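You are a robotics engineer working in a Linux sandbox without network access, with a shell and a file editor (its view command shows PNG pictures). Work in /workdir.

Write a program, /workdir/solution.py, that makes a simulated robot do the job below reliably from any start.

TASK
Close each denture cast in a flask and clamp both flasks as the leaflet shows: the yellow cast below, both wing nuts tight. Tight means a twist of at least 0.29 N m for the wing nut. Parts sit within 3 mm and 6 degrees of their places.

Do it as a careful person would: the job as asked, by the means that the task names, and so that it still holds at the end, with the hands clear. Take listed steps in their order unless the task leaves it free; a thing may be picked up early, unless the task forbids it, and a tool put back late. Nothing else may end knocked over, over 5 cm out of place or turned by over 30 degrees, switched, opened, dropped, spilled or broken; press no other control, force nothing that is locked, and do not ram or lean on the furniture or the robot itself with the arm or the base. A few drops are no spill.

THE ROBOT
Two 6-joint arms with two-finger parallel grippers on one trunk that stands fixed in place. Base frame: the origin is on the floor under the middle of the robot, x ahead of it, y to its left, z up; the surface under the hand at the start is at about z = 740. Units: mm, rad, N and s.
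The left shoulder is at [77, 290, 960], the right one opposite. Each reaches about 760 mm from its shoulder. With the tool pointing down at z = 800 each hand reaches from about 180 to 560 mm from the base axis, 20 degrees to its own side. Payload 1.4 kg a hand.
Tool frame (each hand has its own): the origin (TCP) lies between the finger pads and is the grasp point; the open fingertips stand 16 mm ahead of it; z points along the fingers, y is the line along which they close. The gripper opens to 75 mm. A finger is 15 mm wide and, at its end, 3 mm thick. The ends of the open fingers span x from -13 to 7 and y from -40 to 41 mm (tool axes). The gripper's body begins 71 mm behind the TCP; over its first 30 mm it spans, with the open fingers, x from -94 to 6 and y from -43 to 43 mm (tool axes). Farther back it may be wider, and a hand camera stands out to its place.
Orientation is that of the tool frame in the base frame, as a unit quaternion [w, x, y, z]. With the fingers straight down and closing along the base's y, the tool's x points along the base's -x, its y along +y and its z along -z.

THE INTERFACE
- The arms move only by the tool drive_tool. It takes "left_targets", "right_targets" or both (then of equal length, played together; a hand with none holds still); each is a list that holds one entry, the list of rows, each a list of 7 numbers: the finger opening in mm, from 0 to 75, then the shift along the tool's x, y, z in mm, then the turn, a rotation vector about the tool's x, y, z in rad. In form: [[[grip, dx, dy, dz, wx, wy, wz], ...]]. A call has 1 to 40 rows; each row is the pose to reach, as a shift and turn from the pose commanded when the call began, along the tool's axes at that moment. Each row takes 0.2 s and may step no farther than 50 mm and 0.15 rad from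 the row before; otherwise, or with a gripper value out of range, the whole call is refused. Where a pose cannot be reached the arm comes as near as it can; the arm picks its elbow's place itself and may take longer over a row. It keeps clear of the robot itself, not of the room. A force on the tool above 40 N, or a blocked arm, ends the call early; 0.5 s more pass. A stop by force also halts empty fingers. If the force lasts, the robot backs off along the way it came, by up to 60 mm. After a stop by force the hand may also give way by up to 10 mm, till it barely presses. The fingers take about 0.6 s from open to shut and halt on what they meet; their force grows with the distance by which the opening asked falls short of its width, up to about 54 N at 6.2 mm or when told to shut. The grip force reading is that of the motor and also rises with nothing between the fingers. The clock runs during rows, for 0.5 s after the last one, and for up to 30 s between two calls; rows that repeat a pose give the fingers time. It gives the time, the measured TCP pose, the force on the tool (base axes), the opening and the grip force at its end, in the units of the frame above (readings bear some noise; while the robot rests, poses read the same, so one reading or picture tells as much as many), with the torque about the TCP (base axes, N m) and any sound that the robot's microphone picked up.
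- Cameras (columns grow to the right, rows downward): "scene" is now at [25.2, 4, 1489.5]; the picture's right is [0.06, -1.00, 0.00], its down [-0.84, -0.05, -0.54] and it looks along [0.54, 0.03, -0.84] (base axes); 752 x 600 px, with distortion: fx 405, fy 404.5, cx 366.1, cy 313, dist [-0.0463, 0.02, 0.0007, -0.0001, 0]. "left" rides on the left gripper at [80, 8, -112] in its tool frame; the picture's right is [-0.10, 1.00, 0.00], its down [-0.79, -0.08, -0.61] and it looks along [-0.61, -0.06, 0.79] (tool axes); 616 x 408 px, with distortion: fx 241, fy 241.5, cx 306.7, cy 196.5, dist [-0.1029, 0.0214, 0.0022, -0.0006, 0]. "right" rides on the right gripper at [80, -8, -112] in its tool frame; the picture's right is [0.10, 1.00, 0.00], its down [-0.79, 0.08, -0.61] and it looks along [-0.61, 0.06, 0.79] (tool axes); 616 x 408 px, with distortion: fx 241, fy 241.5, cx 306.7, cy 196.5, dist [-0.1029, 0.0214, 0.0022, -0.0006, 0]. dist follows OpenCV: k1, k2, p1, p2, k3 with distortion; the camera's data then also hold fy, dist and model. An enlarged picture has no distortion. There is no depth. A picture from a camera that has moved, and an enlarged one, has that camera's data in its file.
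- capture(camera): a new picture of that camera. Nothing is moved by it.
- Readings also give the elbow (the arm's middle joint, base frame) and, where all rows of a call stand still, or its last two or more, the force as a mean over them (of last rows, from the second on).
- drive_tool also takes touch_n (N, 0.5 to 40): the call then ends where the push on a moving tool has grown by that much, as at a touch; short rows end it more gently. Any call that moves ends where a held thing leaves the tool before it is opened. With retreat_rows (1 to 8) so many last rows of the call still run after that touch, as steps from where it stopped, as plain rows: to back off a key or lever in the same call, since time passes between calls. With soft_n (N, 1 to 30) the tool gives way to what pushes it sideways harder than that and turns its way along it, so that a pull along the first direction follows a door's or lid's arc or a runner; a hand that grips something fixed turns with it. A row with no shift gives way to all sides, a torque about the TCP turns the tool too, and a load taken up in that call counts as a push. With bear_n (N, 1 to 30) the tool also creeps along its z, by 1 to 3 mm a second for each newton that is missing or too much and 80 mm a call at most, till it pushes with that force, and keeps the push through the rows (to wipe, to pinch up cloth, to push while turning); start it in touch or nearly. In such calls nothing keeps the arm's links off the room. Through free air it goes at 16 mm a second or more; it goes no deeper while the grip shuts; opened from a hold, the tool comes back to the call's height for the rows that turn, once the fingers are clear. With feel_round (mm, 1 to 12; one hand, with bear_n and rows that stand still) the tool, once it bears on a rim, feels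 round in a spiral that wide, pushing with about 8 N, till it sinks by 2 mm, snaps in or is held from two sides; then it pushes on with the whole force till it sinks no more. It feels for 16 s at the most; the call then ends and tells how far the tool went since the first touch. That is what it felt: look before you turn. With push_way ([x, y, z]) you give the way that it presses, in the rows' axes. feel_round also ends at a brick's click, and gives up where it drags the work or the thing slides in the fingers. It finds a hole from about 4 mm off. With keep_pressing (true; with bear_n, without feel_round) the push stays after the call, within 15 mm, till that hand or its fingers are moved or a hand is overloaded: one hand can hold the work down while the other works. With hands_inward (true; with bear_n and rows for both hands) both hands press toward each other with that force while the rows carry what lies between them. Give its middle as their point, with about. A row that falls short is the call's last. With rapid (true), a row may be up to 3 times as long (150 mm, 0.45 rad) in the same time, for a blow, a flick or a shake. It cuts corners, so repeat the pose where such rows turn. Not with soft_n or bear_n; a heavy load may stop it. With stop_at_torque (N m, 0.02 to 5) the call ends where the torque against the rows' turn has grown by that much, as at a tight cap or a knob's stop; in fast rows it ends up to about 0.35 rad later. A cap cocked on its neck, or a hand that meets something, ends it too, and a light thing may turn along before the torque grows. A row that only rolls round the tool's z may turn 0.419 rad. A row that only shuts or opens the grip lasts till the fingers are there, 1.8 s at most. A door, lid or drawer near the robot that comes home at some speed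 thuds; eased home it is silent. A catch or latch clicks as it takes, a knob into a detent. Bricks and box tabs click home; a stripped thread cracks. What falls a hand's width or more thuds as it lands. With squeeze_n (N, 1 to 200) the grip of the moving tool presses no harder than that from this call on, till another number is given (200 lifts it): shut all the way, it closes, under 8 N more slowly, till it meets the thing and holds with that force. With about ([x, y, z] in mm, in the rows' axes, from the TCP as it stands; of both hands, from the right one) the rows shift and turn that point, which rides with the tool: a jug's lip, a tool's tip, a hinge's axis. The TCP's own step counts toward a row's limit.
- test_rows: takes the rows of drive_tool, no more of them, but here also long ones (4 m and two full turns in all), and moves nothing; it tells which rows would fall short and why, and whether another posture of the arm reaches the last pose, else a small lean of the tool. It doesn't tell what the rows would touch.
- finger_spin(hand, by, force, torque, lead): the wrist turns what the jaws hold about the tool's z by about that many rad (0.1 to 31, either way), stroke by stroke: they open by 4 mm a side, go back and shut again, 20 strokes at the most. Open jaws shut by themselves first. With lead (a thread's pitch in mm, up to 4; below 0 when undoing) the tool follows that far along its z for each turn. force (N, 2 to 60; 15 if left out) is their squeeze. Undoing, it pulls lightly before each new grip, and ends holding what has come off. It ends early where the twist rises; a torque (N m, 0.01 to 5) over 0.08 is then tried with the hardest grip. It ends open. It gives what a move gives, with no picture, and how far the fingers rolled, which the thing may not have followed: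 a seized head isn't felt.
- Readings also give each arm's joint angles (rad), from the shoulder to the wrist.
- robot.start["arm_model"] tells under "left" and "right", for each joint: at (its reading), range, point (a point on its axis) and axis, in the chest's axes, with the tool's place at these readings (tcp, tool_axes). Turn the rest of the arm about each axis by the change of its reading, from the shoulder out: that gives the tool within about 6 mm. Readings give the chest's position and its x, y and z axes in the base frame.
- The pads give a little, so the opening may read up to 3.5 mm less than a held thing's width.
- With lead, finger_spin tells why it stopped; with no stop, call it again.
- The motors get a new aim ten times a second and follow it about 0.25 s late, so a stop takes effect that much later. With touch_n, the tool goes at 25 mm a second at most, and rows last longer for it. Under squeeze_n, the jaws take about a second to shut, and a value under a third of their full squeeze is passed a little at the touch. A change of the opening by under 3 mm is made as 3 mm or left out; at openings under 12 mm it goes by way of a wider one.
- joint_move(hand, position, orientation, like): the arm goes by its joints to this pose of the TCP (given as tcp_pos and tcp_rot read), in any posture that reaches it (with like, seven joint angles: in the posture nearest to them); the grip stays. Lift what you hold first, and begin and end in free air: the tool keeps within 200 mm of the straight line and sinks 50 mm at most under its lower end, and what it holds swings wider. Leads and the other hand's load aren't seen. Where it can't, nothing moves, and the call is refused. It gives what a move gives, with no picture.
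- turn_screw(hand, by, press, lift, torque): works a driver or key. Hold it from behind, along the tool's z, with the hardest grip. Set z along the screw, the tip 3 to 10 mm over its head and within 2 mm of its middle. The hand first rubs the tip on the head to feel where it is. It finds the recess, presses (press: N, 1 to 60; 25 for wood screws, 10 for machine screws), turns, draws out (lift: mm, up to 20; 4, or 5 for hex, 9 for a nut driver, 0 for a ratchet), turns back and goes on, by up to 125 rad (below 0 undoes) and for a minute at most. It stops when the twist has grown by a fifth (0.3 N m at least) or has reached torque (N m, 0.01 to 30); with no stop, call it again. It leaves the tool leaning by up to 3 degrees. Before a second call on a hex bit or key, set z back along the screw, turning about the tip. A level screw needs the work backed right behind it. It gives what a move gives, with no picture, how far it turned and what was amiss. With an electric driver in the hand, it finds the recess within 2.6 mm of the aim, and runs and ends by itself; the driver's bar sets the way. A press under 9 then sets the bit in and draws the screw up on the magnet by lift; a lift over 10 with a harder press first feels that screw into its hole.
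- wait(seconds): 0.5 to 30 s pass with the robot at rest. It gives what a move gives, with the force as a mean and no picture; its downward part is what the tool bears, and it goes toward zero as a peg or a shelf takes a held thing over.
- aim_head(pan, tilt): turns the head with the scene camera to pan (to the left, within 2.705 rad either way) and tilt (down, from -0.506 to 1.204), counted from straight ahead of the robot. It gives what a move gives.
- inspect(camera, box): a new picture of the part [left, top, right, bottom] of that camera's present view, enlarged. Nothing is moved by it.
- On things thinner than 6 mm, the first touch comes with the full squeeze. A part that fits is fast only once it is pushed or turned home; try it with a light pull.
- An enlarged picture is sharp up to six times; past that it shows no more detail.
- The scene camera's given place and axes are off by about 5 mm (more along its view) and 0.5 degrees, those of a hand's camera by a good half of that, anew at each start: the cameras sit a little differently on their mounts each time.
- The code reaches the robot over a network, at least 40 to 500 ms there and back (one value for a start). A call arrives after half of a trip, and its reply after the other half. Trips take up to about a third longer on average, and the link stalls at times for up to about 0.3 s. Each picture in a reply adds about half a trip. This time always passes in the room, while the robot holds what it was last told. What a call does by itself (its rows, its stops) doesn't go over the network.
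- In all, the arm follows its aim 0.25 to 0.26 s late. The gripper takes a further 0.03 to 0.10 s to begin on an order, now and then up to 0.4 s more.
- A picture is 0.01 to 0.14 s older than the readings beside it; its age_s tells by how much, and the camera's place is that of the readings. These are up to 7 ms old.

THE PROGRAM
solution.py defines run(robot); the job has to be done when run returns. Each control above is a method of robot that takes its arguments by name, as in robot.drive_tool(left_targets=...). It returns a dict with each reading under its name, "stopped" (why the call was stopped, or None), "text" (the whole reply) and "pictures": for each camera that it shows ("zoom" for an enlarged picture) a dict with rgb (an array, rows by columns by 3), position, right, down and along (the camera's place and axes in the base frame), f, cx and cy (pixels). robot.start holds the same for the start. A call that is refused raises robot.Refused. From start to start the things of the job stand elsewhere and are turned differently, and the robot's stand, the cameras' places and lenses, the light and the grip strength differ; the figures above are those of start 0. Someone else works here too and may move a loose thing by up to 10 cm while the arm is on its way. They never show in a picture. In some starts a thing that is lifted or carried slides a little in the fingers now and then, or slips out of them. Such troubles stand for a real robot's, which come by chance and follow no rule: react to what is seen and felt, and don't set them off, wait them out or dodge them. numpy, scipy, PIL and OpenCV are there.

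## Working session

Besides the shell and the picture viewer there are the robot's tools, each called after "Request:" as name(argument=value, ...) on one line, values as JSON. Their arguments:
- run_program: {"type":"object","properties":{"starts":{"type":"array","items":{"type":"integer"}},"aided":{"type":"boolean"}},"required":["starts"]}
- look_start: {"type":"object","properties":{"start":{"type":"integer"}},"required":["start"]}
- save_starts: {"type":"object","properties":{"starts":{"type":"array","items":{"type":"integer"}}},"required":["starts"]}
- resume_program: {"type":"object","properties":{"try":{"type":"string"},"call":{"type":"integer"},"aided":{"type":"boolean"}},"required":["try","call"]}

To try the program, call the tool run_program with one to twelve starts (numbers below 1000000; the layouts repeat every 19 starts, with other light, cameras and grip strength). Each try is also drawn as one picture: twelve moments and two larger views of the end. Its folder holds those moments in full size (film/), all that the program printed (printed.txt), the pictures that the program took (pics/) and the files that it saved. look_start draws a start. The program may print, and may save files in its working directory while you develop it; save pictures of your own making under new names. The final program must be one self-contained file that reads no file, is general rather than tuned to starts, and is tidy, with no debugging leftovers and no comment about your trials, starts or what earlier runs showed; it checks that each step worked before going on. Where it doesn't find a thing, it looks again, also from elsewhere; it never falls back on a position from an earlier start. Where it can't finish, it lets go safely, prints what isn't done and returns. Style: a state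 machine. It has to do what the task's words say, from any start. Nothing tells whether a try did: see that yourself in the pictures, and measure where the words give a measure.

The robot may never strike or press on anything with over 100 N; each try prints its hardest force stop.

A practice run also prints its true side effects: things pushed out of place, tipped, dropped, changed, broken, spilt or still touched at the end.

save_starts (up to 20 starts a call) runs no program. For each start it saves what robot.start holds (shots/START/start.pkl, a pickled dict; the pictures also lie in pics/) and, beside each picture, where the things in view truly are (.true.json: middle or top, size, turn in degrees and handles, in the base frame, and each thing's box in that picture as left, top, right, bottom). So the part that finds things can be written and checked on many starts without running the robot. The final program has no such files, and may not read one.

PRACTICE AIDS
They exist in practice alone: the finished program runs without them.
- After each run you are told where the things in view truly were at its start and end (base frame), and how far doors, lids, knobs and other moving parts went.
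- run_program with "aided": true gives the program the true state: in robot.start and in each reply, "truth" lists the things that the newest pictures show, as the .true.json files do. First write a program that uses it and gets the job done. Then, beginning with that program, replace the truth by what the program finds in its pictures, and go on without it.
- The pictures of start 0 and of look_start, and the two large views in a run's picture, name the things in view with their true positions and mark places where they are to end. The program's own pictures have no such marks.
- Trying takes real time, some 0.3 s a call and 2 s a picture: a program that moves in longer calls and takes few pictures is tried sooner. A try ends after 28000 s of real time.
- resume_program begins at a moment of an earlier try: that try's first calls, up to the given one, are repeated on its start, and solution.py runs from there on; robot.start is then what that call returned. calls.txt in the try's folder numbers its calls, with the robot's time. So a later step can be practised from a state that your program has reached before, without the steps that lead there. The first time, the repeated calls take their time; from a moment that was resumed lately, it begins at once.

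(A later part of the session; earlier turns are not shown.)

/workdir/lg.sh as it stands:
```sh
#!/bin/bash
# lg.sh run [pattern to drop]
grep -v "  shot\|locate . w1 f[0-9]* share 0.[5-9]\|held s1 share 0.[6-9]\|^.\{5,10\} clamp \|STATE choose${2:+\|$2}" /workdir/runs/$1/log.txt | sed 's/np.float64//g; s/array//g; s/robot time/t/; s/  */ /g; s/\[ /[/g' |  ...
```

Request:
run_program(starts=[89,90,91,92,93,94,95,96,99,100,103,107], aided=false)

```text
start 89: the program ran to its end; ended at 1682 s after 864 calls; force stops 0; side effects: none; picture: runs/041_start89/film.png
truly, at the start (base frame, mm): flask clamp middle [553.0, -92.0, 838.0], turned -10.0 degrees; flask bottom middle [393.0, 138.0, 753.0], turned -73.0 degrees; yellow denture cast middle [444.0, -307.0, 753.0], turned 62.0 degrees; flask ring middle [387.0, 264.0, 756.0], turned -87.0 degrees; flask lid middle [387.0, -191.0, 745.0], turned -82.0 degrees; flask bottom middle [635.0, 315.0, 753.0], turned -88.0 degrees; blue denture cast middle [500.0, -441.0, 753.0], turned -15.0 degrees; flask ring middle [515.0, 405.0, 756.0], turned 95.0 degrees; flask lid middle [622.0, -429.0, 745.0], turned 28.0 degrees; pressure plate middle [378.0, -35.0, 745.0], turned -102.0 degrees; red yoke middle [682.0, -330.0, 746.0], turned -176.0 degrees; green spring middle [426.0, 398.0, 755.0], turned 30.0 degrees; green spring middle [502.0, 239.0, 755.0], turned 133.0 degrees; wing nut middle [756.0, 293.0, 751.0], turned 5.0 degrees; wing nut middle [501.0, 34.0, 751.0], turned 4.0 degrees
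truly, at the end (base frame, mm): flask clamp middle [355.0, -16.0, 838.0], turned -88.0 degrees; flask bottom middle [353.0, -16.0, 767.0], turned -88.0 degrees; flask ring middle [353.0, -16.0, 851.0], turned -88.0 degrees; flask lid middle [352.0, -16.0, 807.0], turned -88.0 degrees; flask bottom middle [353.0, -15.0, 826.0], turned -88.0 degrees; flask ring middle [353.0, -16.0, 792.0], turned -88.0 degrees; flask lid middle [353.0, -16.0, 866.0], turned -88.0 degrees; pressure plate middle [355.0, -16.0, 877.0], turned -88.0 degrees; red yoke middle [355.0, -17.0, 918.0], turned -88.0 degrees; green spring middle [352.0, 52.0, 897.0], turned 34.0 degrees; green spring middle [357.0, -84.0, 897.0], turned 134.0 degrees; wing nut middle [357.0, -84.0, 935.0], turned -158.0 degrees; wing nut middle [353.0, 52.0, 935.0], turned -25.0 degrees
put_on: stopped in row 9 (right hand): the held thing left the tool; the commanded pose is now the measured one
the plate has slipped out of the hand
Both flasks are clamped and both wing nuts are tight.

start 90: the program ran to its end; ended at 1765 s after 880 calls; force stops 0; side effects: none; picture: runs/041_start90/film.png
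truly, at the start (base frame, mm): flask clamp middle [485.0, -212.0, 838.0], turned -87.0 degrees; flask bottom middle [319.0, 5.0, 753.0], turned -138.0 degrees; yellow denture cast middle [353.0, -507.0, 753.0], turned 43.0 degrees; flask ring middle [318.0, 170.0, 756.0], turned -117.0 degrees; flask lid middle [315.0, -367.0, 745.0], turned 3.0 degrees; flask bottom middle [486.0, 30.0, 753.0], turned 146.0 degrees; blue denture cast middle [490.0, -540.0, 753.0], turned 12.0 degrees; flask ring middle [513.0, 204.0, 756.0], turned 93.0 degrees; flask lid middle [494.0, -387.0, 745.0], turned 162.0 degrees; pressure plate middle [334.0, -195.0, 745.0], turned -126.0 degrees; red yoke middle [617.0, -531.0, 746.0], turned -136.0 degrees; green spring middle [550.0, -65.0, 755.0], turned -88.0 degrees; green spring middle [626.0, -78.0, 755.0], turned -94.0 degrees; wing nut middle [630.0, -126.0, 751.0], turned -20.0 degrees; wing nut middle [723.0, 182.0, 751.0], turned 87.0 degrees
truly, at the end (base frame, mm): flask clamp middle [335.0, -14.0, 838.0], turned -91.0 degrees; flask bottom middle [333.0, -13.0, 767.0], turned -91.0 degrees; flask ring middle [333.0, -13.0, 792.0], turned -90.0 degrees; flask lid middle [334.0, -12.0, 866.0], turned -91.0 degrees; flask bottom middle [334.0, -12.0, 826.0], turned -91.0 degrees; flask ring middle [335.0, -12.0, 851.0], turned -91.0 degrees; flask lid middle [333.0, -13.0, 807.0], turned -90.0 degrees; pressure plate middle [335.0, -13.0, 877.0], turned -91.0 degrees; red yoke middle [336.0, -13.0, 918.0], turned -91.0 degrees; green spring middle [334.0, -81.0, 897.0], turned -85.0 degrees; green spring middle [337.0, 54.0, 897.0], turned -95.0 degrees; wing nut middle [334.0, -82.0, 935.0], turned 34.0 degrees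; wing nut middle [337.0, 54.0, 935.0], turned 177.0 degrees
Both flasks are clamped and both wing nuts are tight.

start 91: the program ran to its end; ended at 1554 s after 806 calls; force stops 0; side effects: none; picture: runs/041_start91/film.png
truly, at the start (base frame, mm): flask clamp middle [476.0, -217.0, 838.0], turned -93.0 degrees; flask bottom middle [442.0, 190.0, 753.0], turned -5.0 degrees; yellow denture cast middle [313.0, -544.0, 753.0], turned 175.0 degrees; flask ring middle [302.0, 116.0, 756.0], turned -118.0 degrees; flask lid middle [335.0, -357.0, 745.0], turned -113.0 degrees; flask bottom middle [483.0, 24.0, 753.0], turned 21.0 degrees; flask ring middle [608.0, -9.0, 756.0], turned -99.0 degrees; flask lid middle [468.0, -377.0, 745.0], turned -97.0 degrees; pressure plate middle [353.0, -161.0, 745.0], turned 78.0 degrees; red yoke middle [606.0, -585.0, 746.0], turned -104.0 degrees; green spring middle [558.0, 190.0, 755.0], turned -117.0 degrees; green spring middle [643.0, -244.0, 755.0], turned -49.0 degrees; wing nut middle [667.0, 93.0, 751.0], turned -103.0 degrees; wing nut middle [548.0, 260.0, 751.0], turned 37.0 degrees
truly, at the end (base frame, mm): flask clamp middle [344.0, -16.0, 838.0], turned -87.0 degrees; flask bottom middle [342.0, -15.0, 767.0], turned -87.0 degrees; flask ring middle [341.0, -15.0, 792.0], turned -86.0 degrees; flask lid middle [341.0, -16.0, 807.0], turned -86.0 degrees; flask bottom middle [342.0, -16.0, 826.0], turned -87.0 degrees; flask ring middle [342.0, -16.0, 851.0], turned -86.0 degrees; flask lid middle [342.0, -16.0, 866.0], turned -86.0 degrees; pressure plate middle [344.0, -16.0, 877.0], turned 93.0 degrees; red yoke middle [343.0, -17.0, 918.0], turned 93.0 degrees;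 green spring middle [339.0, 52.0, 897.0], turned 69.0 degrees; green spring middle [347.0, -84.0, 897.0], turned -6.0 degrees; wing nut middle [348.0, -84.0, 935.0], turned -122.0 degrees; wing nut middle [340.0, 52.0, 935.0], turned -71.0 degrees
take: the lid has been moved
Both flasks are clamped and both wing nuts are tight.

start 92: the program ran to its end; ended at 1906 s after 809 calls; force stops 0; side effects: none; picture: runs/041_start92/film.png
truly, at the start (base frame, mm): flask clamp middle [520.0, -179.0, 838.0], turned 3.0 degrees; flask bottom middle [290.0, 50.0, 753.0], turned 11.0 degrees; yellow denture cast middle [428.0, -553.0, 753.0], turned -137.0 degrees; flask ring middle [282.0, 194.0, 756.0], turned -145.0 degrees; flask lid middle [302.0, -357.0, 745.0], turned 176.0 degrees; flask bottom middle [433.0, 110.0, 753.0], turned 132.0 degrees; blue denture cast middle [321.0, -466.0, 753.0], turned 91.0 degrees; flask ring middle [632.0, 271.0, 756.0], turned -108.0 degrees; flask lid middle [460.0, -401.0, 745.0], turned -10.0 degrees; pressure plate middle [286.0, -196.0, 745.0], turned -67.0 degrees; red yoke middle [569.0, -377.0, 746.0], turned -83.0 degrees; green spring middle [373.0, -182.0, 755.0], turned 107.0 degrees; green spring middle [534.0, 231.0, 755.0], turned 72.0 degrees; wing nut middle [467.0, -47.0, 751.0], turned 21.0 degrees; wing nut middle [541.0, 146.0, 751.0], turned 72.0 degrees; leaflet middle [729.0, -137.0, 873.0], turned -89.0 degrees
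truly, at the end (base frame, mm): flask clamp middle [334.0, 0.0, 838.0], turned 90.0 degrees; flask bottom middle [335.0, 0.0, 767.0], turned 91.0 degrees; flask ring middle [335.0, 0.0, 792.0], turned 91.0 degrees; flask lid middle [335.0, -1.0, 866.0], turned 90.0 degrees; flask bottom middle [335.0, 0.0, 826.0], turned 90.0 degrees; flask ring middle [335.0, -1.0, 851.0], turned 90.0 degrees; flask lid middle [334.0, 0.0, 807.0], turned 91.0 degrees; pressure plate middle [333.0, 0.0, 877.0], turned -90.0 degrees; red yoke middle [333.0, 0.0, 918.0], turned 90.0 degrees; green spring middle [334.0, -68.0, 897.0], turned 102.0 degrees; green spring middle [333.0, 68.0, 897.0], turned -107.0 degrees; wing nut middle [333.0, 68.0, 935.0], turned 135.0 degrees; wing nut middle [334.0, -68.0, 935.0], turned -120.0 degrees
take: stopped in row 8 (left hand): the held thing left the tool; the commanded pose is now the measured one
the nut has slipped out of the hand
Both flasks are clamped and both wing nuts are tight.

start 93: the program ran to its end; ended at 1920 s after 932 calls; force stops 0; side effects: none; picture: runs/041_start93/film.png
truly, at the start (base frame, mm): flask clamp middle [481.0, -113.0, 838.0], turned 88.0 degrees; flask bottom middle [291.0, 54.0, 753.0], turned -165.0 degrees; yellow denture cast middle [309.0, -520.0, 753.0], turned -18.0 degrees; flask ring middle [317.0, 359.0, 756.0], turned -86.0 degrees; flask lid middle [293.0, -365.0, 745.0], turned -148.0 degrees; flask bottom middle [470.0, 181.0, 753.0], turned -14.0 degrees; blue denture cast middle [448.0, -431.0, 753.0], turned -142.0 degrees; flask ring middle [680.0, 213.0, 756.0], turned -99.0 degrees; flask lid middle [341.0, -185.0, 745.0], turned -62.0 degrees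; pressure plate middle [289.0, -61.0, 745.0], turned 179.0 degrees; red yoke middle [640.0, -415.0, 746.0], turned -134.0 degrees; green spring middle [382.0, 151.0, 755.0], turned -127.0 degrees; green spring middle [602.0, -69.0, 755.0], turned 62.0 degrees; wing nut middle [572.0, 32.0, 751.0], turned -99.0 degrees; wing nut middle [466.0, 34.0, 751.0], turned -93.0 degrees
truly, at the end (base frame, mm): flask clamp middle [347.0, -5.0, 838.0], turned 94.0 degrees; flask bottom middle [350.0, -4.0, 826.0], turned 94.0 degrees; flask ring middle [348.0, -4.0, 792.0], turned 94.0 degrees; flask lid middle [348.0, -4.0, 807.0], turned 94.0 degrees; flask bottom middle [348.0, -4.0, 767.0], turned 94.0 degrees; flask ring middle [349.0, -4.0, 851.0], turned 94.0 degrees; flask lid middle [349.0, -4.0, 866.0], turned 94.0 degrees; pressure plate middle [347.0, -5.0, 877.0], turned -86.0 degrees; red yoke middle [347.0, -5.0, 918.0], turned -86.0 degrees; green spring middle [343.0, 64.0, 897.0], turned 148.0 degrees; green spring middle [351.0, -73.0, 897.0], turned 66.0 degrees; wing nut middle [352.0, -73.0, 935.0], turned -176.0 degrees; wing nut middle [342.0, 63.0, 935.0], turned 156.0 degrees
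take: stopped in row 7 (right hand): the held thing left the tool; the commanded pose is now the measured one
the lid has slipped out of the hand
Both flasks are clamped and both wing nuts are tight.

start 94: the program ran to its end; ended at 2422 s after 1334 calls; force stops 0; side effects: none; picture: runs/041_start94/film.png
truly, at the start (base frame, mm): flask clamp middle [486.0, -213.0, 838.0], turned 6.0 degrees; flask bottom middle [280.0, -4.0, 753.0], turned -90.0 degrees; yellow denture cast middle [283.0, -646.0, 753.0], turned 76.0 degrees; flask ring middle [278.0, 147.0, 756.0], turned -130.0 degrees; flask lid middle [263.0, -488.0, 745.0], turned -70.0 degrees; flask bottom middle [461.0, -20.0, 753.0], turned -56.0 degrees; blue denture cast middle [278.0, -355.0, 753.0], turned 5.0 degrees; flask ring middle [430.0, 156.0, 756.0], turned -88.0 degrees; flask lid middle [444.0, -442.0, 745.0], turned 115.0 degrees; pressure plate middle [327.0, -205.0, 745.0], turned -90.0 degrees; red yoke middle [568.0, -431.0, 746.0], turned 76.0 degrees; green spring middle [479.0, -315.0, 755.0], turned 0.0 degrees; green spring middle [435.0, -351.0, 755.0], turned 80.0 degrees; wing nut middle [561.0, 214.0, 751.0], turned 61.0 degrees; wing nut middle [580.0, 83.0, 751.0], turned -118.0 degrees
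truly, at the end (base frame, mm): flask clamp middle [347.0, -19.0, 838.0], turned 89.0 degrees; flask bottom middle [349.0, -19.0, 767.0], turned 89.0 degrees; flask ring middle [371.0, 0.0, 851.0], turned 104.0 degrees; flask lid middle [451.0, -196.0, 745.0], turned 119.0 degrees; flask bottom middle [371.0, 0.0, 826.0], turned 104.0 degrees; blue denture cast middle [370.0, 1.0, 832.0], turned 103.0 degrees; flask ring middle [349.0, -19.0, 792.0], turned 90.0 degrees; flask lid middle [348.0, -19.0, 807.0], turned 90.0 degrees; pressure plate middle [423.0, -558.0, 745.0], turned 151.0 degrees; red yoke middle [568.0, -431.0, 746.0], turned 76.0 degrees; green spring middle [479.0, -315.0, 755.0], turned 0.0 degrees; green spring middle [435.0, -349.0, 755.0], turned 81.0 degrees; wing nut middle [561.0, 214.0, 751.0], turned 61.0 degrees; wing nut middle [580.0, 83.0, 751.0], turned -118.0 degrees
put_on: stopped in row 5 (left hand): the held thing left the tool; the commanded pose is now the measured one
the bottom has slipped out of the hand
put_on: stopped in row 6 (right hand): the held thing left the tool; the commanded pose is now the measured one
the lid has slipped out of the hand
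put_on: the lid or its seat does not show
put_on: the lid or its seat does not show
put_on: the lid or its seat does not show
put_on: the lid or its seat does not show
put_on: the lid does not go on
put_on: the lid or its seat does not show
put_on: the lid or its seat does not show
put_on: the lid does not go on
put_on: the lid does not go on
put_on: the lid or its seat does not show
put_on: the lid or its seat does not show
put_on: the lid does not go on
take: stopped in row 7 (right hand): the held thing left the tool; the commanded pose is now the measured one
the lid has slipped out of the hand
put_on: stopped in row 6 (right hand): the held thing left the tool; the commanded pose is now the measured one
the lid has slipped out of the hand
put_on: the lid does not go on
put_on: the lid does not go on
put_on: the lid or its seat does not show
put_on: the lid does not go on
put_on: the lid does not go on
put_on: the lid or its seat does not show
put_on: the lid or its seat does not show
put_on: the lid or its seat does not show
put_on: the lid does not go on
put_on: the lid does not go on
put_on: the lid or its seat does not show
put_on: the lid or its seat does not show
put_on: the lid or its seat does not show
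put_on: the lid does not go on
put_on: the lid or its seat does not show
Not done: the lid is not on; the plate is not on; the spring is not on; the spring is not on; the yoke is not on; the nut is not on; the nut is not on

start 95: the program ran to its end; ended at 2239 s after 1073 calls; force stops 0; side effects: none; picture: runs/041_start95/film.png
truly, at the start (base frame, mm): flask clamp middle [520.0, -22.0, 838.0], turned -52.0 degrees; flask bottom middle [315.0, 179.0, 753.0], turned -91.0 degrees; yellow denture cast middle [320.0, -368.0, 753.0], turned 177.0 degrees; flask ring middle [391.0, 390.0, 756.0], turned -94.0 degrees; flask lid middle [381.0, -210.0, 745.0], turned -53.0 degrees; flask bottom middle [520.0, 171.0, 753.0], turned 175.0 degrees; blue denture cast middle [420.0, -334.0, 753.0], turned 154.0 degrees; flask ring middle [553.0, 322.0, 756.0], turned 8.0 degrees; flask lid middle [578.0, -246.0, 745.0], turned 116.0 degrees; pressure plate middle [319.0, -7.0, 745.0], turned -76.0 degrees; red yoke middle [589.0, -383.0, 746.0], turned -33.0 degrees; green spring middle [653.0, 78.0, 755.0], turned -118.0 degrees; green spring middle [652.0, 147.0, 755.0], turned 158.0 degrees; wing nut middle [537.0, 428.0, 751.0], turned 130.0 degrees; wing nut middle [748.0, 287.0, 751.0], turned 156.0 degrees
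truly, at the end (base frame, mm): flask clamp middle [340.0, -7.0, 838.0], turned -86.0 degrees; flask bottom middle [338.0, -8.0, 767.0], turned -86.0 degrees; flask ring middle [340.0, -8.0, 851.0], turned -86.0 degrees; flask lid middle [338.0, -8.0, 807.0], turned -87.0 degrees; flask bottom middle [340.0, -8.0, 826.0], turned -86.0 degrees; flask ring middle [338.0, -8.0, 792.0], turned -86.0 degrees; flask lid middle [340.0, -8.0, 866.0], turned -86.0 degrees; pressure plate middle [340.0, -6.0, 877.0], turned -86.0 degrees; red yoke middle [340.0, -7.0, 918.0], turned 94.0 degrees; green spring middle [344.0, -75.0, 897.0], turned -26.0 degrees; green spring middle [335.0, 61.0, 897.0], turned 14.0 degrees; wing nut middle [336.0, 61.0, 935.0], turned -50.0 degrees; wing nut middle [345.0, -74.0, 935.0], turned 48.0 degrees; green cast middle [339.0, -850.0, 753.0], turned -84.0 degrees
put_on: stopped in row 12 (left hand): the held thing left the tool; the commanded pose is now the measured one
the bottom has slipped out of the hand
take: stopped in row 8 (left hand): the held thing left the tool; the commanded pose is now the measured one
the plate has slipped out of the hand
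take: the plate is not well in the hand
put_on: the spring does not go on
put_on: the spring does not go on
put_on: the spring does not go on
Both flasks are clamped and both wing nuts are tight.

start 96: the program ran to its end; ended at 1728 s after 870 calls; force stops 0; side effects: none; picture: runs/041_start96/film.png
truly, at the start (base frame, mm): flask clamp middle [468.0, 32.0, 838.0], turned -97.0 degrees; flask bottom middle [387.0, 243.0, 753.0], turned 5.0 degrees; yellow denture cast middle [320.0, -373.0, 753.0], turned 60.0 degrees; flask ring middle [348.0, 399.0, 756.0], turned 8.0 degrees; flask lid middle [295.0, -189.0, 745.0], turned -33.0 degrees; flask bottom middle [627.0, 468.0, 753.0], turned 67.0 degrees; blue denture cast middle [477.0, -353.0, 753.0], turned 115.0 degrees; flask ring middle [513.0, 285.0, 756.0], turned 12.0 degrees; flask lid middle [479.0, -137.0, 745.0], turned 79.0 degrees; pressure plate middle [310.0, 9.0, 745.0], turned -90.0 degrees; red yoke middle [598.0, -134.0, 746.0], turned -82.0 degrees; green spring middle [578.0, 165.0, 755.0], turned 145.0 degrees; green spring middle [599.0, 106.0, 755.0], turned -172.0 degrees; wing nut middle [498.0, 181.0, 751.0], turned -112.0 degrees; wing nut middle [468.0, 414.0, 751.0], turned 41.0 degrees
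truly, at the end (base frame, mm): flask clamp middle [349.0, 18.0, 838.0], turned -92.0 degrees; flask bottom middle [347.0, 18.0, 767.0], turned -91.0 degrees; flask ring middle [349.0, 18.0, 851.0], turned -91.0 degrees; flask lid middle [347.0, 18.0, 807.0], turned -92.0 degrees; flask bottom middle [349.0, 18.0, 826.0], turned -91.0 degrees; flask ring middle [347.0, 18.0, 792.0], turned -91.0 degrees; flask lid middle [349.0, 18.0, 866.0], turned -91.0 degrees; pressure plate middle [349.0, 19.0, 877.0], turned -92.0 degrees; red yoke middle [349.0, 18.0, 918.0], turned -92.0 degrees; green spring middle [348.0, -50.0, 897.0], turned 98.0 degrees; green spring middle [351.0, 86.0, 897.0], turned -84.0 degrees; wing nut middle [347.0, -50.0, 935.0], turned -156.0 degrees; wing nut middle [351.0, 86.0, 935.0], turned -13.0 degrees; green cast middle [338.0, -850.0, 753.0], turned -84.0 degrees
take: the bottom is not where it was
put_on: stopped in row 6 (right hand): the held thing left the tool; the commanded pose is now the measured one
the lid has slipped out of the hand
Both flasks are clamped and both wing nuts are tight.

start 99: the program ran to its end; ended at 1584 s after 822 calls; force stops 0; side effects: none; picture: runs/041_start99/film.png
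truly, at the start (base frame, mm): flask clamp middle [481.0, -187.0, 838.0], turned 15.0 degrees; flask bottom middle [351.0, 29.0, 753.0], turned -91.0 degrees; yellow denture cast middle [321.0, -511.0, 753.0], turned 9.0 degrees; flask ring middle [323.0, 194.0, 756.0], turned -15.0 degrees; flask lid middle [352.0, -397.0, 745.0], turned -104.0 degrees; flask bottom middle [519.0, 31.0, 753.0], turned -157.0 degrees; blue denture cast middle [506.0, -518.0, 753.0], turned 105.0 degrees; flask ring middle [466.0, 181.0, 756.0], turned -15.0 degrees; flask lid middle [493.0, -363.0, 745.0], turned 173.0 degrees; pressure plate middle [323.0, -199.0, 745.0], turned -76.0 degrees; red yoke middle [611.0, -382.0, 746.0], turned -69.0 degrees; green spring middle [561.0, 216.0, 755.0], turned -80.0 degrees; green spring middle [442.0, -54.0, 755.0], turned -177.0 degrees; wing nut middle [624.0, -35.0, 751.0], turned -118.0 degrees; wing nut middle [618.0, 230.0, 751.0], turned -40.0 degrees
truly, at the end (base frame, mm): flask clamp middle [343.0, -26.0, 838.0], turned 89.0 degrees; flask bottom middle [344.0, -25.0, 767.0], turned 89.0 degrees; flask ring middle [343.0, -25.0, 792.0], turned 89.0 degrees; flask lid middle [345.0, -25.0, 866.0], turned 89.0 degrees; flask bottom middle [345.0, -25.0, 826.0], turned 89.0 degrees; flask ring middle [345.0, -25.0, 851.0], turned 89.0 degrees; flask lid middle [343.0, -26.0, 807.0], turned 89.0 degrees; pressure plate middle [343.0, -26.0, 877.0], turned -91.0 degrees; red yoke middle [343.0, -26.0, 918.0], turned 89.0 degrees; green spring middle [344.0, 42.0, 897.0], turned -120.0 degrees; green spring middle [341.0, -93.0, 897.0], turned -39.0 degrees; wing nut middle [341.0, -94.0, 935.0], turned -131.0 degrees;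 wing nut middle [344.0, 42.0, 935.0], turned -40.0 degrees
take: the blue cast is not where it was
Both flasks are clamped and both wing nuts are tight.

start 100: the program ran to its end; ended at 1824 s after 894 calls; force stops 0; side effects: none; picture: runs/041_start100/film.png
truly, at the start (base frame, mm): flask clamp middle [536.0, -149.0, 838.0], turned 3.0 degrees; flask bottom middle [455.0, 353.0, 753.0], turned -87.0 degrees; yellow denture cast middle [353.0, -383.0, 753.0], turned -9.0 degrees; flask ring middle [380.0, 186.0, 756.0], turned 72.0 degrees; flask lid middle [333.0, -255.0, 745.0], turned -115.0 degrees; flask bottom middle [541.0, 108.0, 753.0], turned -65.0 degrees; blue denture cast middle [478.0, -451.0, 753.0], turned -159.0 degrees; flask ring middle [673.0, 288.0, 756.0], turned -13.0 degrees; flask lid middle [489.0, -290.0, 745.0], turned 13.0 degrees; pressure plate middle [324.0, -57.0, 745.0], turned 102.0 degrees; red yoke middle [616.0, -483.0, 746.0], turned -126.0 degrees; green spring middle [721.0, 108.0, 755.0], turned 60.0 degrees; green spring middle [462.0, 1.0, 755.0], turned 11.0 degrees; wing nut middle [488.0, 207.0, 751.0], turned -164.0 degrees; wing nut middle [541.0, -43.0, 751.0], turned 60.0 degrees
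truly, at the end (base frame, mm): flask clamp middle [353.0, -2.0, 838.0], turned 86.0 degrees; flask bottom middle [355.0, -2.0, 826.0], turned 87.0 degrees; flask ring middle [353.0, -2.0, 792.0], turned 87.0 degrees; flask lid middle [355.0, -3.0, 866.0], turned 86.0 degrees; flask bottom middle [353.0, -2.0, 767.0], turned 87.0 degrees; flask ring middle [355.0, -3.0, 851.0], turned 86.0 degrees; flask lid middle [353.0, -2.0, 807.0], turned 87.0 degrees; pressure plate middle [353.0, -3.0, 877.0], turned 86.0 degrees; red yoke middle [352.0, -3.0, 918.0], turned -93.0 degrees; green spring middle [348.0, -71.0, 897.0], turned -35.0 degrees; green spring middle [357.0, 65.0, 897.0], turned 48.0 degrees; wing nut middle [357.0, 65.0, 935.0], turned 177.0 degrees; wing nut middle [348.0, -70.0, 935.0], turned 15.0 degrees
put_on: stopped in row 8 (right hand): the held thing left the tool; the commanded pose is now the measured one
the lid has slipped out of the hand
Both flasks are clamped and both wing nuts are tight.

start 103: the program ran to its end; ended at 2108 s after 1107 calls; force stops 0; side effects: none; picture: runs/041_start103/film.png
truly, at the start (base frame, mm): flask clamp middle [503.0, -32.0, 838.0], turned -93.0 degrees; flask bottom middle [399.0, 130.0, 753.0], turned -90.0 degrees; yellow denture cast middle [382.0, -403.0, 753.0], turned 140.0 degrees; flask ring middle [405.0, 345.0, 756.0], turned 77.0 degrees; flask lid middle [394.0, -248.0, 745.0], turned -170.0 degrees; flask bottom middle [517.0, 145.0, 753.0], turned 178.0 degrees; blue denture cast middle [596.0, -384.0, 753.0], turned -14.0 degrees; flask ring middle [569.0, 266.0, 756.0], turned 97.0 degrees; flask lid middle [519.0, -254.0, 745.0], turned 85.0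 degrees; pressure plate middle [365.0, -75.0, 745.0], turned -99.0 degrees; red yoke middle [630.0, -233.0, 746.0], turned -105.0 degrees; green spring middle [624.0, -22.0, 755.0], turned 103.0 degrees; green spring middle [330.0, 54.0, 755.0], turned 91.0 degrees; wing nut middle [453.0, 247.0, 751.0], turned 8.0 degrees; wing nut middle [667.0, 310.0, 751.0], turned 73.0 degrees
truly, at the end (base frame, mm): flask clamp middle [363.0, -3.0, 838.0], turned -92.0 degrees; flask bottom middle [360.0, -2.0, 767.0], turned -92.0 degrees; flask ring middle [360.0, -2.0, 792.0], turned -91.0 degrees; flask lid middle [361.0, -2.0, 807.0], turned -91.0 degrees; flask bottom middle [362.0, -3.0, 826.0], turned -90.0 degrees; flask ring middle [362.0, -3.0, 851.0], turned -90.0 degrees; flask lid middle [362.0, -3.0, 866.0], turned -90.0 degrees; pressure plate middle [363.0, -3.0, 877.0], turned -92.0 degrees; red yoke middle [362.0, -3.0, 918.0], turned -92.0 degrees; green spring middle [364.0, 66.0, 897.0], turned 93.0 degrees; green spring middle [360.0, -71.0, 897.0], turned -97.0 degrees; wing nut middle [365.0, 65.0, 935.0], turned -8.0 degrees; wing nut middle [361.0, -70.0, 935.0], turned 50.0 degrees
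take: the spring is not where it was
put_on: the spring or its seat does not show
put_on: the spring does not go on
put_on: the spring does not go on
take: the spring has been moved
take: the spring is not well in the hand
take: the spring has been moved
Both flasks are clamped and both wing nuts are tight.

start 107: the program ran to its end; ended at 1656 s after 822 calls; force stops 0; side effects: none; picture: runs/041_start107/film.png
truly, at the start (base frame, mm): flask clamp middle [468.0, 8.0, 838.0], turned -86.0 degrees; flask bottom middle [364.0, 176.0, 753.0], turned -173.0 degrees; yellow denture cast middle [426.0, -371.0, 753.0], turned 131.0 degrees; flask ring middle [330.0, 394.0, 756.0], turned 173.0 degrees; flask lid middle [359.0, -169.0, 745.0], turned -95.0 degrees; flask bottom middle [587.0, 210.0, 753.0], turned -96.0 degrees; blue denture cast middle [483.0, -203.0, 753.0], turned 141.0 degrees; flask ring middle [718.0, 305.0, 756.0], turned 141.0 degrees; flask lid middle [599.0, -11.0, 745.0], turned -95.0 degrees; pressure plate middle [303.0, 3.0, 745.0], turned 93.0 degrees; red yoke middle [595.0, -231.0, 746.0], turned -71.0 degrees; green spring middle [301.0, 261.0, 755.0], turned 174.0 degrees; green spring middle [415.0, 406.0, 755.0], turned -113.0 degrees; wing nut middle [510.0, 403.0, 751.0], turned -54.0 degrees; wing nut middle [603.0, 315.0, 751.0], turned 123.0 degrees
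truly, at the end (base frame, mm): flask clamp middle [346.0, -4.0, 838.0], turned -92.0 degrees; flask bottom middle [343.0, -3.0, 767.0], turned -92.0 degrees; flask ring middle [343.0, -4.0, 792.0], turned -92.0 degrees; flask lid middle [343.0, -4.0, 807.0], turned -92.0 degrees; flask bottom middle [346.0, -4.0, 826.0], turned -92.0 degrees; flask ring middle [346.0, -3.0, 851.0], turned -92.0 degrees; flask lid middle [346.0, -3.0, 866.0], turned -91.0 degrees; pressure plate middle [346.0, -4.0, 877.0], turned 88.0 degrees; red yoke middle [346.0, -4.0, 918.0], turned 88.0 degrees; green spring middle [348.0, 63.0, 897.0], turned -136.0 degrees; green spring middle [343.0, -72.0, 897.0], turned 73.0 degrees; wing nut middle [349.0, 64.0, 935.0], turned -71.0 degrees; wing nut middle [344.0, -72.0, 935.0], turned 88.0 degrees; green cast middle [338.0, -850.0, 753.0], turned -84.0 degrees
take: the plate is not where it was
Both flasks are clamped and both wing nuts are tight.
```

```bash
cd /workdir; grep -l BUG runs/041_*/log.txt; ./lg.sh 041_start94 > /tmp/l.txt; n=$(grep -n "held thing left" /tmp/l.txt | sed -n 4p | cut -d: -f1); sed -n "$((n-22)),$((n+45))p" /tmp/l.txt | cut -c1-180
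```

```text
 853 c214 line up [0.3 -0.1 3.5 -0.5 -1.1 -0.0] step [0.0 -8.6 0.0 0.0 0.0 0.0]
 855 c215 f l n1 [-0.3 2.0 0.2 -0.0 -0.1 0.0] mm [-0.3 0.2 -1.0] ring [0.6 -1.3 -3.6]
 857 c216 line up [0.3 -0.1 0.9 -0.4 -1.1 -0.0] step [0.0 0.0 0.0 0.0 0.0 0.0]
 860 c217 lowered [0.3 -0.9 0.7 -0.8 -1.3 -0.1] [-2.0 2.5 1.5]
 862 c218 seen [0.0 -0.5 0.2 -0.8 -1.3 -0.1] None
 862 c218 STATE leave t 535.0
 867 c221 f l n5 [2.9 1.1 14.7 -10.0 -0.0 -6.2] mm [-0.3 2.5 -4.0] None [-3.0 2.9 -1.6]
 867 c221 STATE check t 540.2
 868 c222 judge s1.2 share 0.87 seen 172 [0.0 -0.2 -0.7 -0.5 -0.7 0.1]
 868 c222 SITS ring [0.0 -0.3 0.9 -0.3 -0.6 -0.1] [345.6 -22.3 774.7] None
 869 c222 MOVE ('lid', 'right', (0.3), 'p', 0, ([437.0, -447.0]), True)
 869 c222 STATE take t 540.2
 874 c223 f l n21 [-2.1 -18.7 1.5 11.2 5.2 2.0] mm [-2.0 -3.6 4.0] None [-1.8 -1.3 -0.4]
 878 c224 f r n18 [4.6 2.5 13.1 -13.3 -2.1 -10.9] mm [-0.9 2.3 -4.0] None [-0.6 -0.5 -0.2]
 882 c226 f r n8 [3.8 9.3 -3.7 0.9 7.1 -1.0] mm [0.3 2.8 -3.1] None [0.1 0.3 0.0]
 885 c228 f r n1 [0.5 -0.7 0.2 0.5 0.3 -0.1] mm [0.0 0.3 0.2] None [-0.3 0.1 -0.3]
 887 c229 f r n6 [2.6 -4.1 9.7 -5.1 8.1 5.4] mm [-0.6 2.5 -0.6] None [-1.5 -0.5 0.3]
 888 c230 f r n1 [1.0 0.1 0.2 -3.0 3.2 -2.5] mm [0.8 0.8 -0.3] None [-0.7 -0.2 -0.3]
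 888 c230 at grasp [-1.0 0.4 0.6 0.5 -0.2 0.0]
 890 c231 gripped lid 13.9 of 14 force 57.1
 893 c232 f r n6 [-0.6 10.6 0.5 0.1 -0.2 0.3] mm [-2.1 0.3 -4.2] lid [-0.4 -0.8 -3.0]
 894 c233 STATE put_on t 565.8
 914 c234 STOPPED stopped in row 6 (right hand): the held thing left the tool; the commanded pose is now the measured one [168.4, 542.4, 1023.7] [484.1, -363.7, 844.1]
 914 c234 TEXT ['stopped in row 6 (right hand): the held thing left the tool; the commanded pose is now the measured one']
 915 c235 TROUBLE Stopped('stopped in row 6 (right hand): the held thing left the tool; the commanded pose is now the measured one')
 915 c235 STATE recover t 575.1
 918 c238 f r n7 [0.3 6.7 -16.1 12.0 -1.9 0.1] mm [1.2 -0.3 1.3] None [2.1 -1.3 0.5]
 940 c239 sought [((0.65), 'lid', ([458.9, -408.6, 745.3]), 0), ((0.61), 'lid', ([459.0, -408.6, 744.9]), 1), ((0.09), 'lid', ([678.0, -248.9, 745.3]), 0), ((0.09), 'lid', ([664.1,
 940 c239 STATE survey t 579.8
 954 c241 f r n20 [5.3 -6.1 -18.3 13.8 -9.0 -2.1] mm [-0.0 -0.0 6.2] None [0.2 1.5 0.1]
 960 c244 survey missing []
 960 c244 MOVE ('lid', 'right', (0.3), 'p', 0, ([457.0, -409.0]), True)
 960 c244 STATE take t 602.2
 964 c245 f r n20 [2.7 -2.1 -12.3 6.1 -1.2 0.1] mm [2.9 0.4 3.6] None [-0.6 -0.2 -0.6]
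 968 c247 f r n9 [2.6 -4.8 2.7 10.3 4.1 1.6] mm [-2.1 2.1 1.6] None [-1.8 0.1 0.1]
 970 c249 f r n1 [1.0 -0.8 0.9 0.6 1.7 -1.0] mm [-0.2 0.8 0.1] None [0.9 0.3 0.8]
 971 c250 f r n6 [2.6 -1.0 -7.6 1.0 5.6 2.1] mm [3.2 1.4 1.7] None [0.3 -1.9 0.4]
 972 c251 f r n1 [0.6 -0.2 -6.8 2.0 1.6 -0.4] mm [2.1 0.1 1.4] None [-0.3 -0.2 0.0]
 973 c252 f r n1 [-0.1 0.5 -6.7 4.5 -0.1 -0.8] mm [1.2 -0.2 1.2] None [0.9 -1.1 0.6]
 973 c252 at grasp [-0.9 -0.8 -1.2 0.5 0.2 -0.1]
 974 c253 gripped lid 13.6 of 14 force 57.0
 977 c254 f r n6 [-0.5 12.9 -3.3 2.0 -0.3 0.1] mm [-1.6 0.1 -4.4] lid [-0.6 0.0 -2.9]
 978 c255 STATE put_on t 624.0
1005 c256 f r n24 [5.7 -4.8 -9.8 8.4 -3.4 2.4] mm [0.1 2.1 4.3] lid [-0.6 -1.7 -3.2]
1015 c258 f r n14 [2.1 15.6 -1.3 0.4 6.3 -0.8] mm [-2.4 0.4 -5.5] lid [0.3 0.0 -3.8]
1017 c259 line up [5.3 1.1 -1.3 1.0 -0.3 -0.0] step [0.0 0.0 0.0 -16.7 -13.5 0.0]
1019 c260 f r n1 [0.6 -0.3 0.3 1.2 2.8 0.0] mm [-0.7 0.3 0.2] lid [1.8 1.0 -3.3]
1020 c261 line up [1.0 0.1 -0.3 0.7 1.0 0.1] step [0.0 0.0 0.0 0.0 -4.0 -5.3]
1022 c262 f r n1 [0.3 0.2 -0.3 1.6 -0.8 -1.7] mm [-0.2 -0.1 0.0] lid [0.2 -0.8 -3.5]
1024 c263 line up [0.8 0.4 -0.4 1.1 1.0 0.3] step [0.0 0.0 -4.0 0.0 0.0 6.1]
1026 c264 f r n1 [0.2 -0.4 -1.3 0.9 0.1 -1.0] mm [0.1 0.3 0.4] lid [0.6 -1.4 -3.8]
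1027 c265 line up [-1.3 -0.3 -1.2 0.8 -0.3 -0.1] step [0.0 0.0 4.3 0.0 3.3 0.0]
1029 c266 f r n1 [0.1 -0.2 -4.2 0.2 0.8 0.0] mm [0.9 1.0 1.0] lid [-0.6 -0.5 -3.9]
1030 c267 line up [-0.8 -0.8 -1.3 0.6 -0.5 -0.1] step [0.0 0.0 4.4 0.0 0.0 0.0]
1032 c268 f r n1 [0.2 -0.5 -0.9 -1.4 0.2 -0.0] mm [0.4 0.5 0.3] lid [0.5 -0.2 -3.6]
1034 c269 line up [-0.1 -0.4 -0.7 0.7 -0.5 -0.1] step [0.0 0.0 0.0 0.0 0.0 0.0]
1038 c270 lowered [1.1 0.6 -0.3 1.1 -1.0 -0.3] [-1.9 -2.3 1.5]
1039 c271 seen [1.0 0.5 -0.7 1.0 -0.8 -0.2] None
1039 c271 STATE leave t 654.9
1046 c274 f r n5 [1.5 8.7 0.2 -1.1 0.4 1.2] mm [-1.1 -0.1 -3.4] None [1.7 0.6 0.4]
1046 c274 STATE check t 660.6
1047 c275 judge s1.2 share 0.88 seen 156 [-0.1 0.2 -0.1 1.0 -0.4 -0.1]
1047 c275 SITS lid [1.1 0.3 -0.6 -0.0 -0.4 -0.1] [344.6 -22.5 802.9] None
1049 c275 MOVE ('bottom', 'left', (1.1), 'p', 0, ([514.0, 255.0]), True)
1049 c275 STATE take t 660.6
1054 c276 f r n25 [9.7 -6.5 4.1 -16.5 1.6 -3.0] mm [3.9 -1.3 1.0] None [0.0 0.0 0.6]
1060 c278 f l n27 [-10.8 3.2 12.1 -7.9 1.2 3.2] mm [-1.9 -4.8 -4.4] None [2.3 -1.5 0.3]
1063 c280 f l n8 [-5.8 -7.2 12.8 -10.7 2.4 0.2] mm [-0.1 -2.5 0.4] None [-5.4 1.3 0.1]
```

```bash
cd /workdir; ls; wc -l dev/*.py; cat lg.sh; ls runs | tail -30
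```

```text
__pycache__
dev
lg.sh
m1.png
m2.png
pics
runs
shots
solution.py
st.py
st2.py
start0
tab.py
   488 dev/act.py
   300 dev/arm.py
    10 dev/cache.py
     6 dev/ck.py
    25 dev/dbg.py
    36 dev/e1.py
    26 dev/e2.py
    28 dev/e3.py
    32 dev/e4.py
    34 dev/e5.py
    19 dev/e6.py
    22 dev/e7.py
    11 dev/e8.py
     4 dev/ed.py
   238 dev/eyes.py
    42 dev/ffit.py
    46 dev/fit2.py
    51 dev/fitgeo.py
   104 dev/geo.py
   249 dev/job.py
    35 dev/kerr.py
    34 dev/kerr2.py
    24 dev/kin0.py
    59 dev/kin1.py
    12 dev/lay.py
   148 dev/mdl.py
     9 dev/mont.py
    69 dev/par.py
   103 dev/parts.py
   377 dev/plan.py
    16 dev/plot.py
   162 dev/room.py
   219 dev/see.py
     7 dev/show.py
    21 dev/t1.py
     9 dev/t10.py
    16 dev/t11.py
    10 dev/t12.py
    24 dev/t13.py
    13 dev/t14.py
    19 dev/t15.py
    14 dev/t16.py
    53 dev/t17.py
    16 dev/t18.py
    26 dev/t19.py
    12 dev/t2.py
    12 dev/t20.py
    18 dev/t21.py
     8 dev/t22.py
    56 dev/t23.py
    10 dev/t24.py
    35 dev/t25.py
    11 dev/t26.py
     7 dev/t27.py
    19 dev/t28.py
    55 dev/t29.py
    16 dev/t3.py
     9 dev/t30.py
    14 dev/t31.py
    15 dev/t32.py
     6 dev/t33.py
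    14 dev/t34.py
    11 dev/t35.py
    15 dev/t36.py
    24 dev/t37.py
    22 dev/t38.py
    19 dev/t39.py
    16 dev/t4.py
     8 dev/t5.py
    29 dev/t6.py
    15 dev/t7.py
    20 dev/t8.py
     5 dev/t9.py
    16 dev/v.py
   325 dev/vis.py
    43 dev/x1.py
    27 dev/x2.py
    18 dev/x3.py
     8 dev/x4.py
  4204 total
#!/bin/bash
# lg.sh run [pattern to drop]
grep -v "  shot\|locate . w1 f[0-9]* share 0.[5-9]\|held s1 share 0.[6-9]\|^.\{5,10\} clamp \|STATE choose${2:+\|$2}" /workdir/runs/$1/log.txt | sed 's/np.float64//g; s/array//g; s/robot time/t/; s/  */ /g; s/\[ /[/g' | cut -c1-190; tail -n 8 /workdir/runs/$1/printed.txt
039_start62
039_start66
039_start67
039_start68
039_start70
039_start71
040_start77
040_start78
040_start79
040_start80
040_start81
040_start82
040_start83
040_start84
040_start85
040_start86
040_start87
040_start88
041_start100
041_start103
041_start107
041_start89
041_start90
041_start91
041_start92
041_start93
041_start94
041_start95
041_start96
041_start99
```

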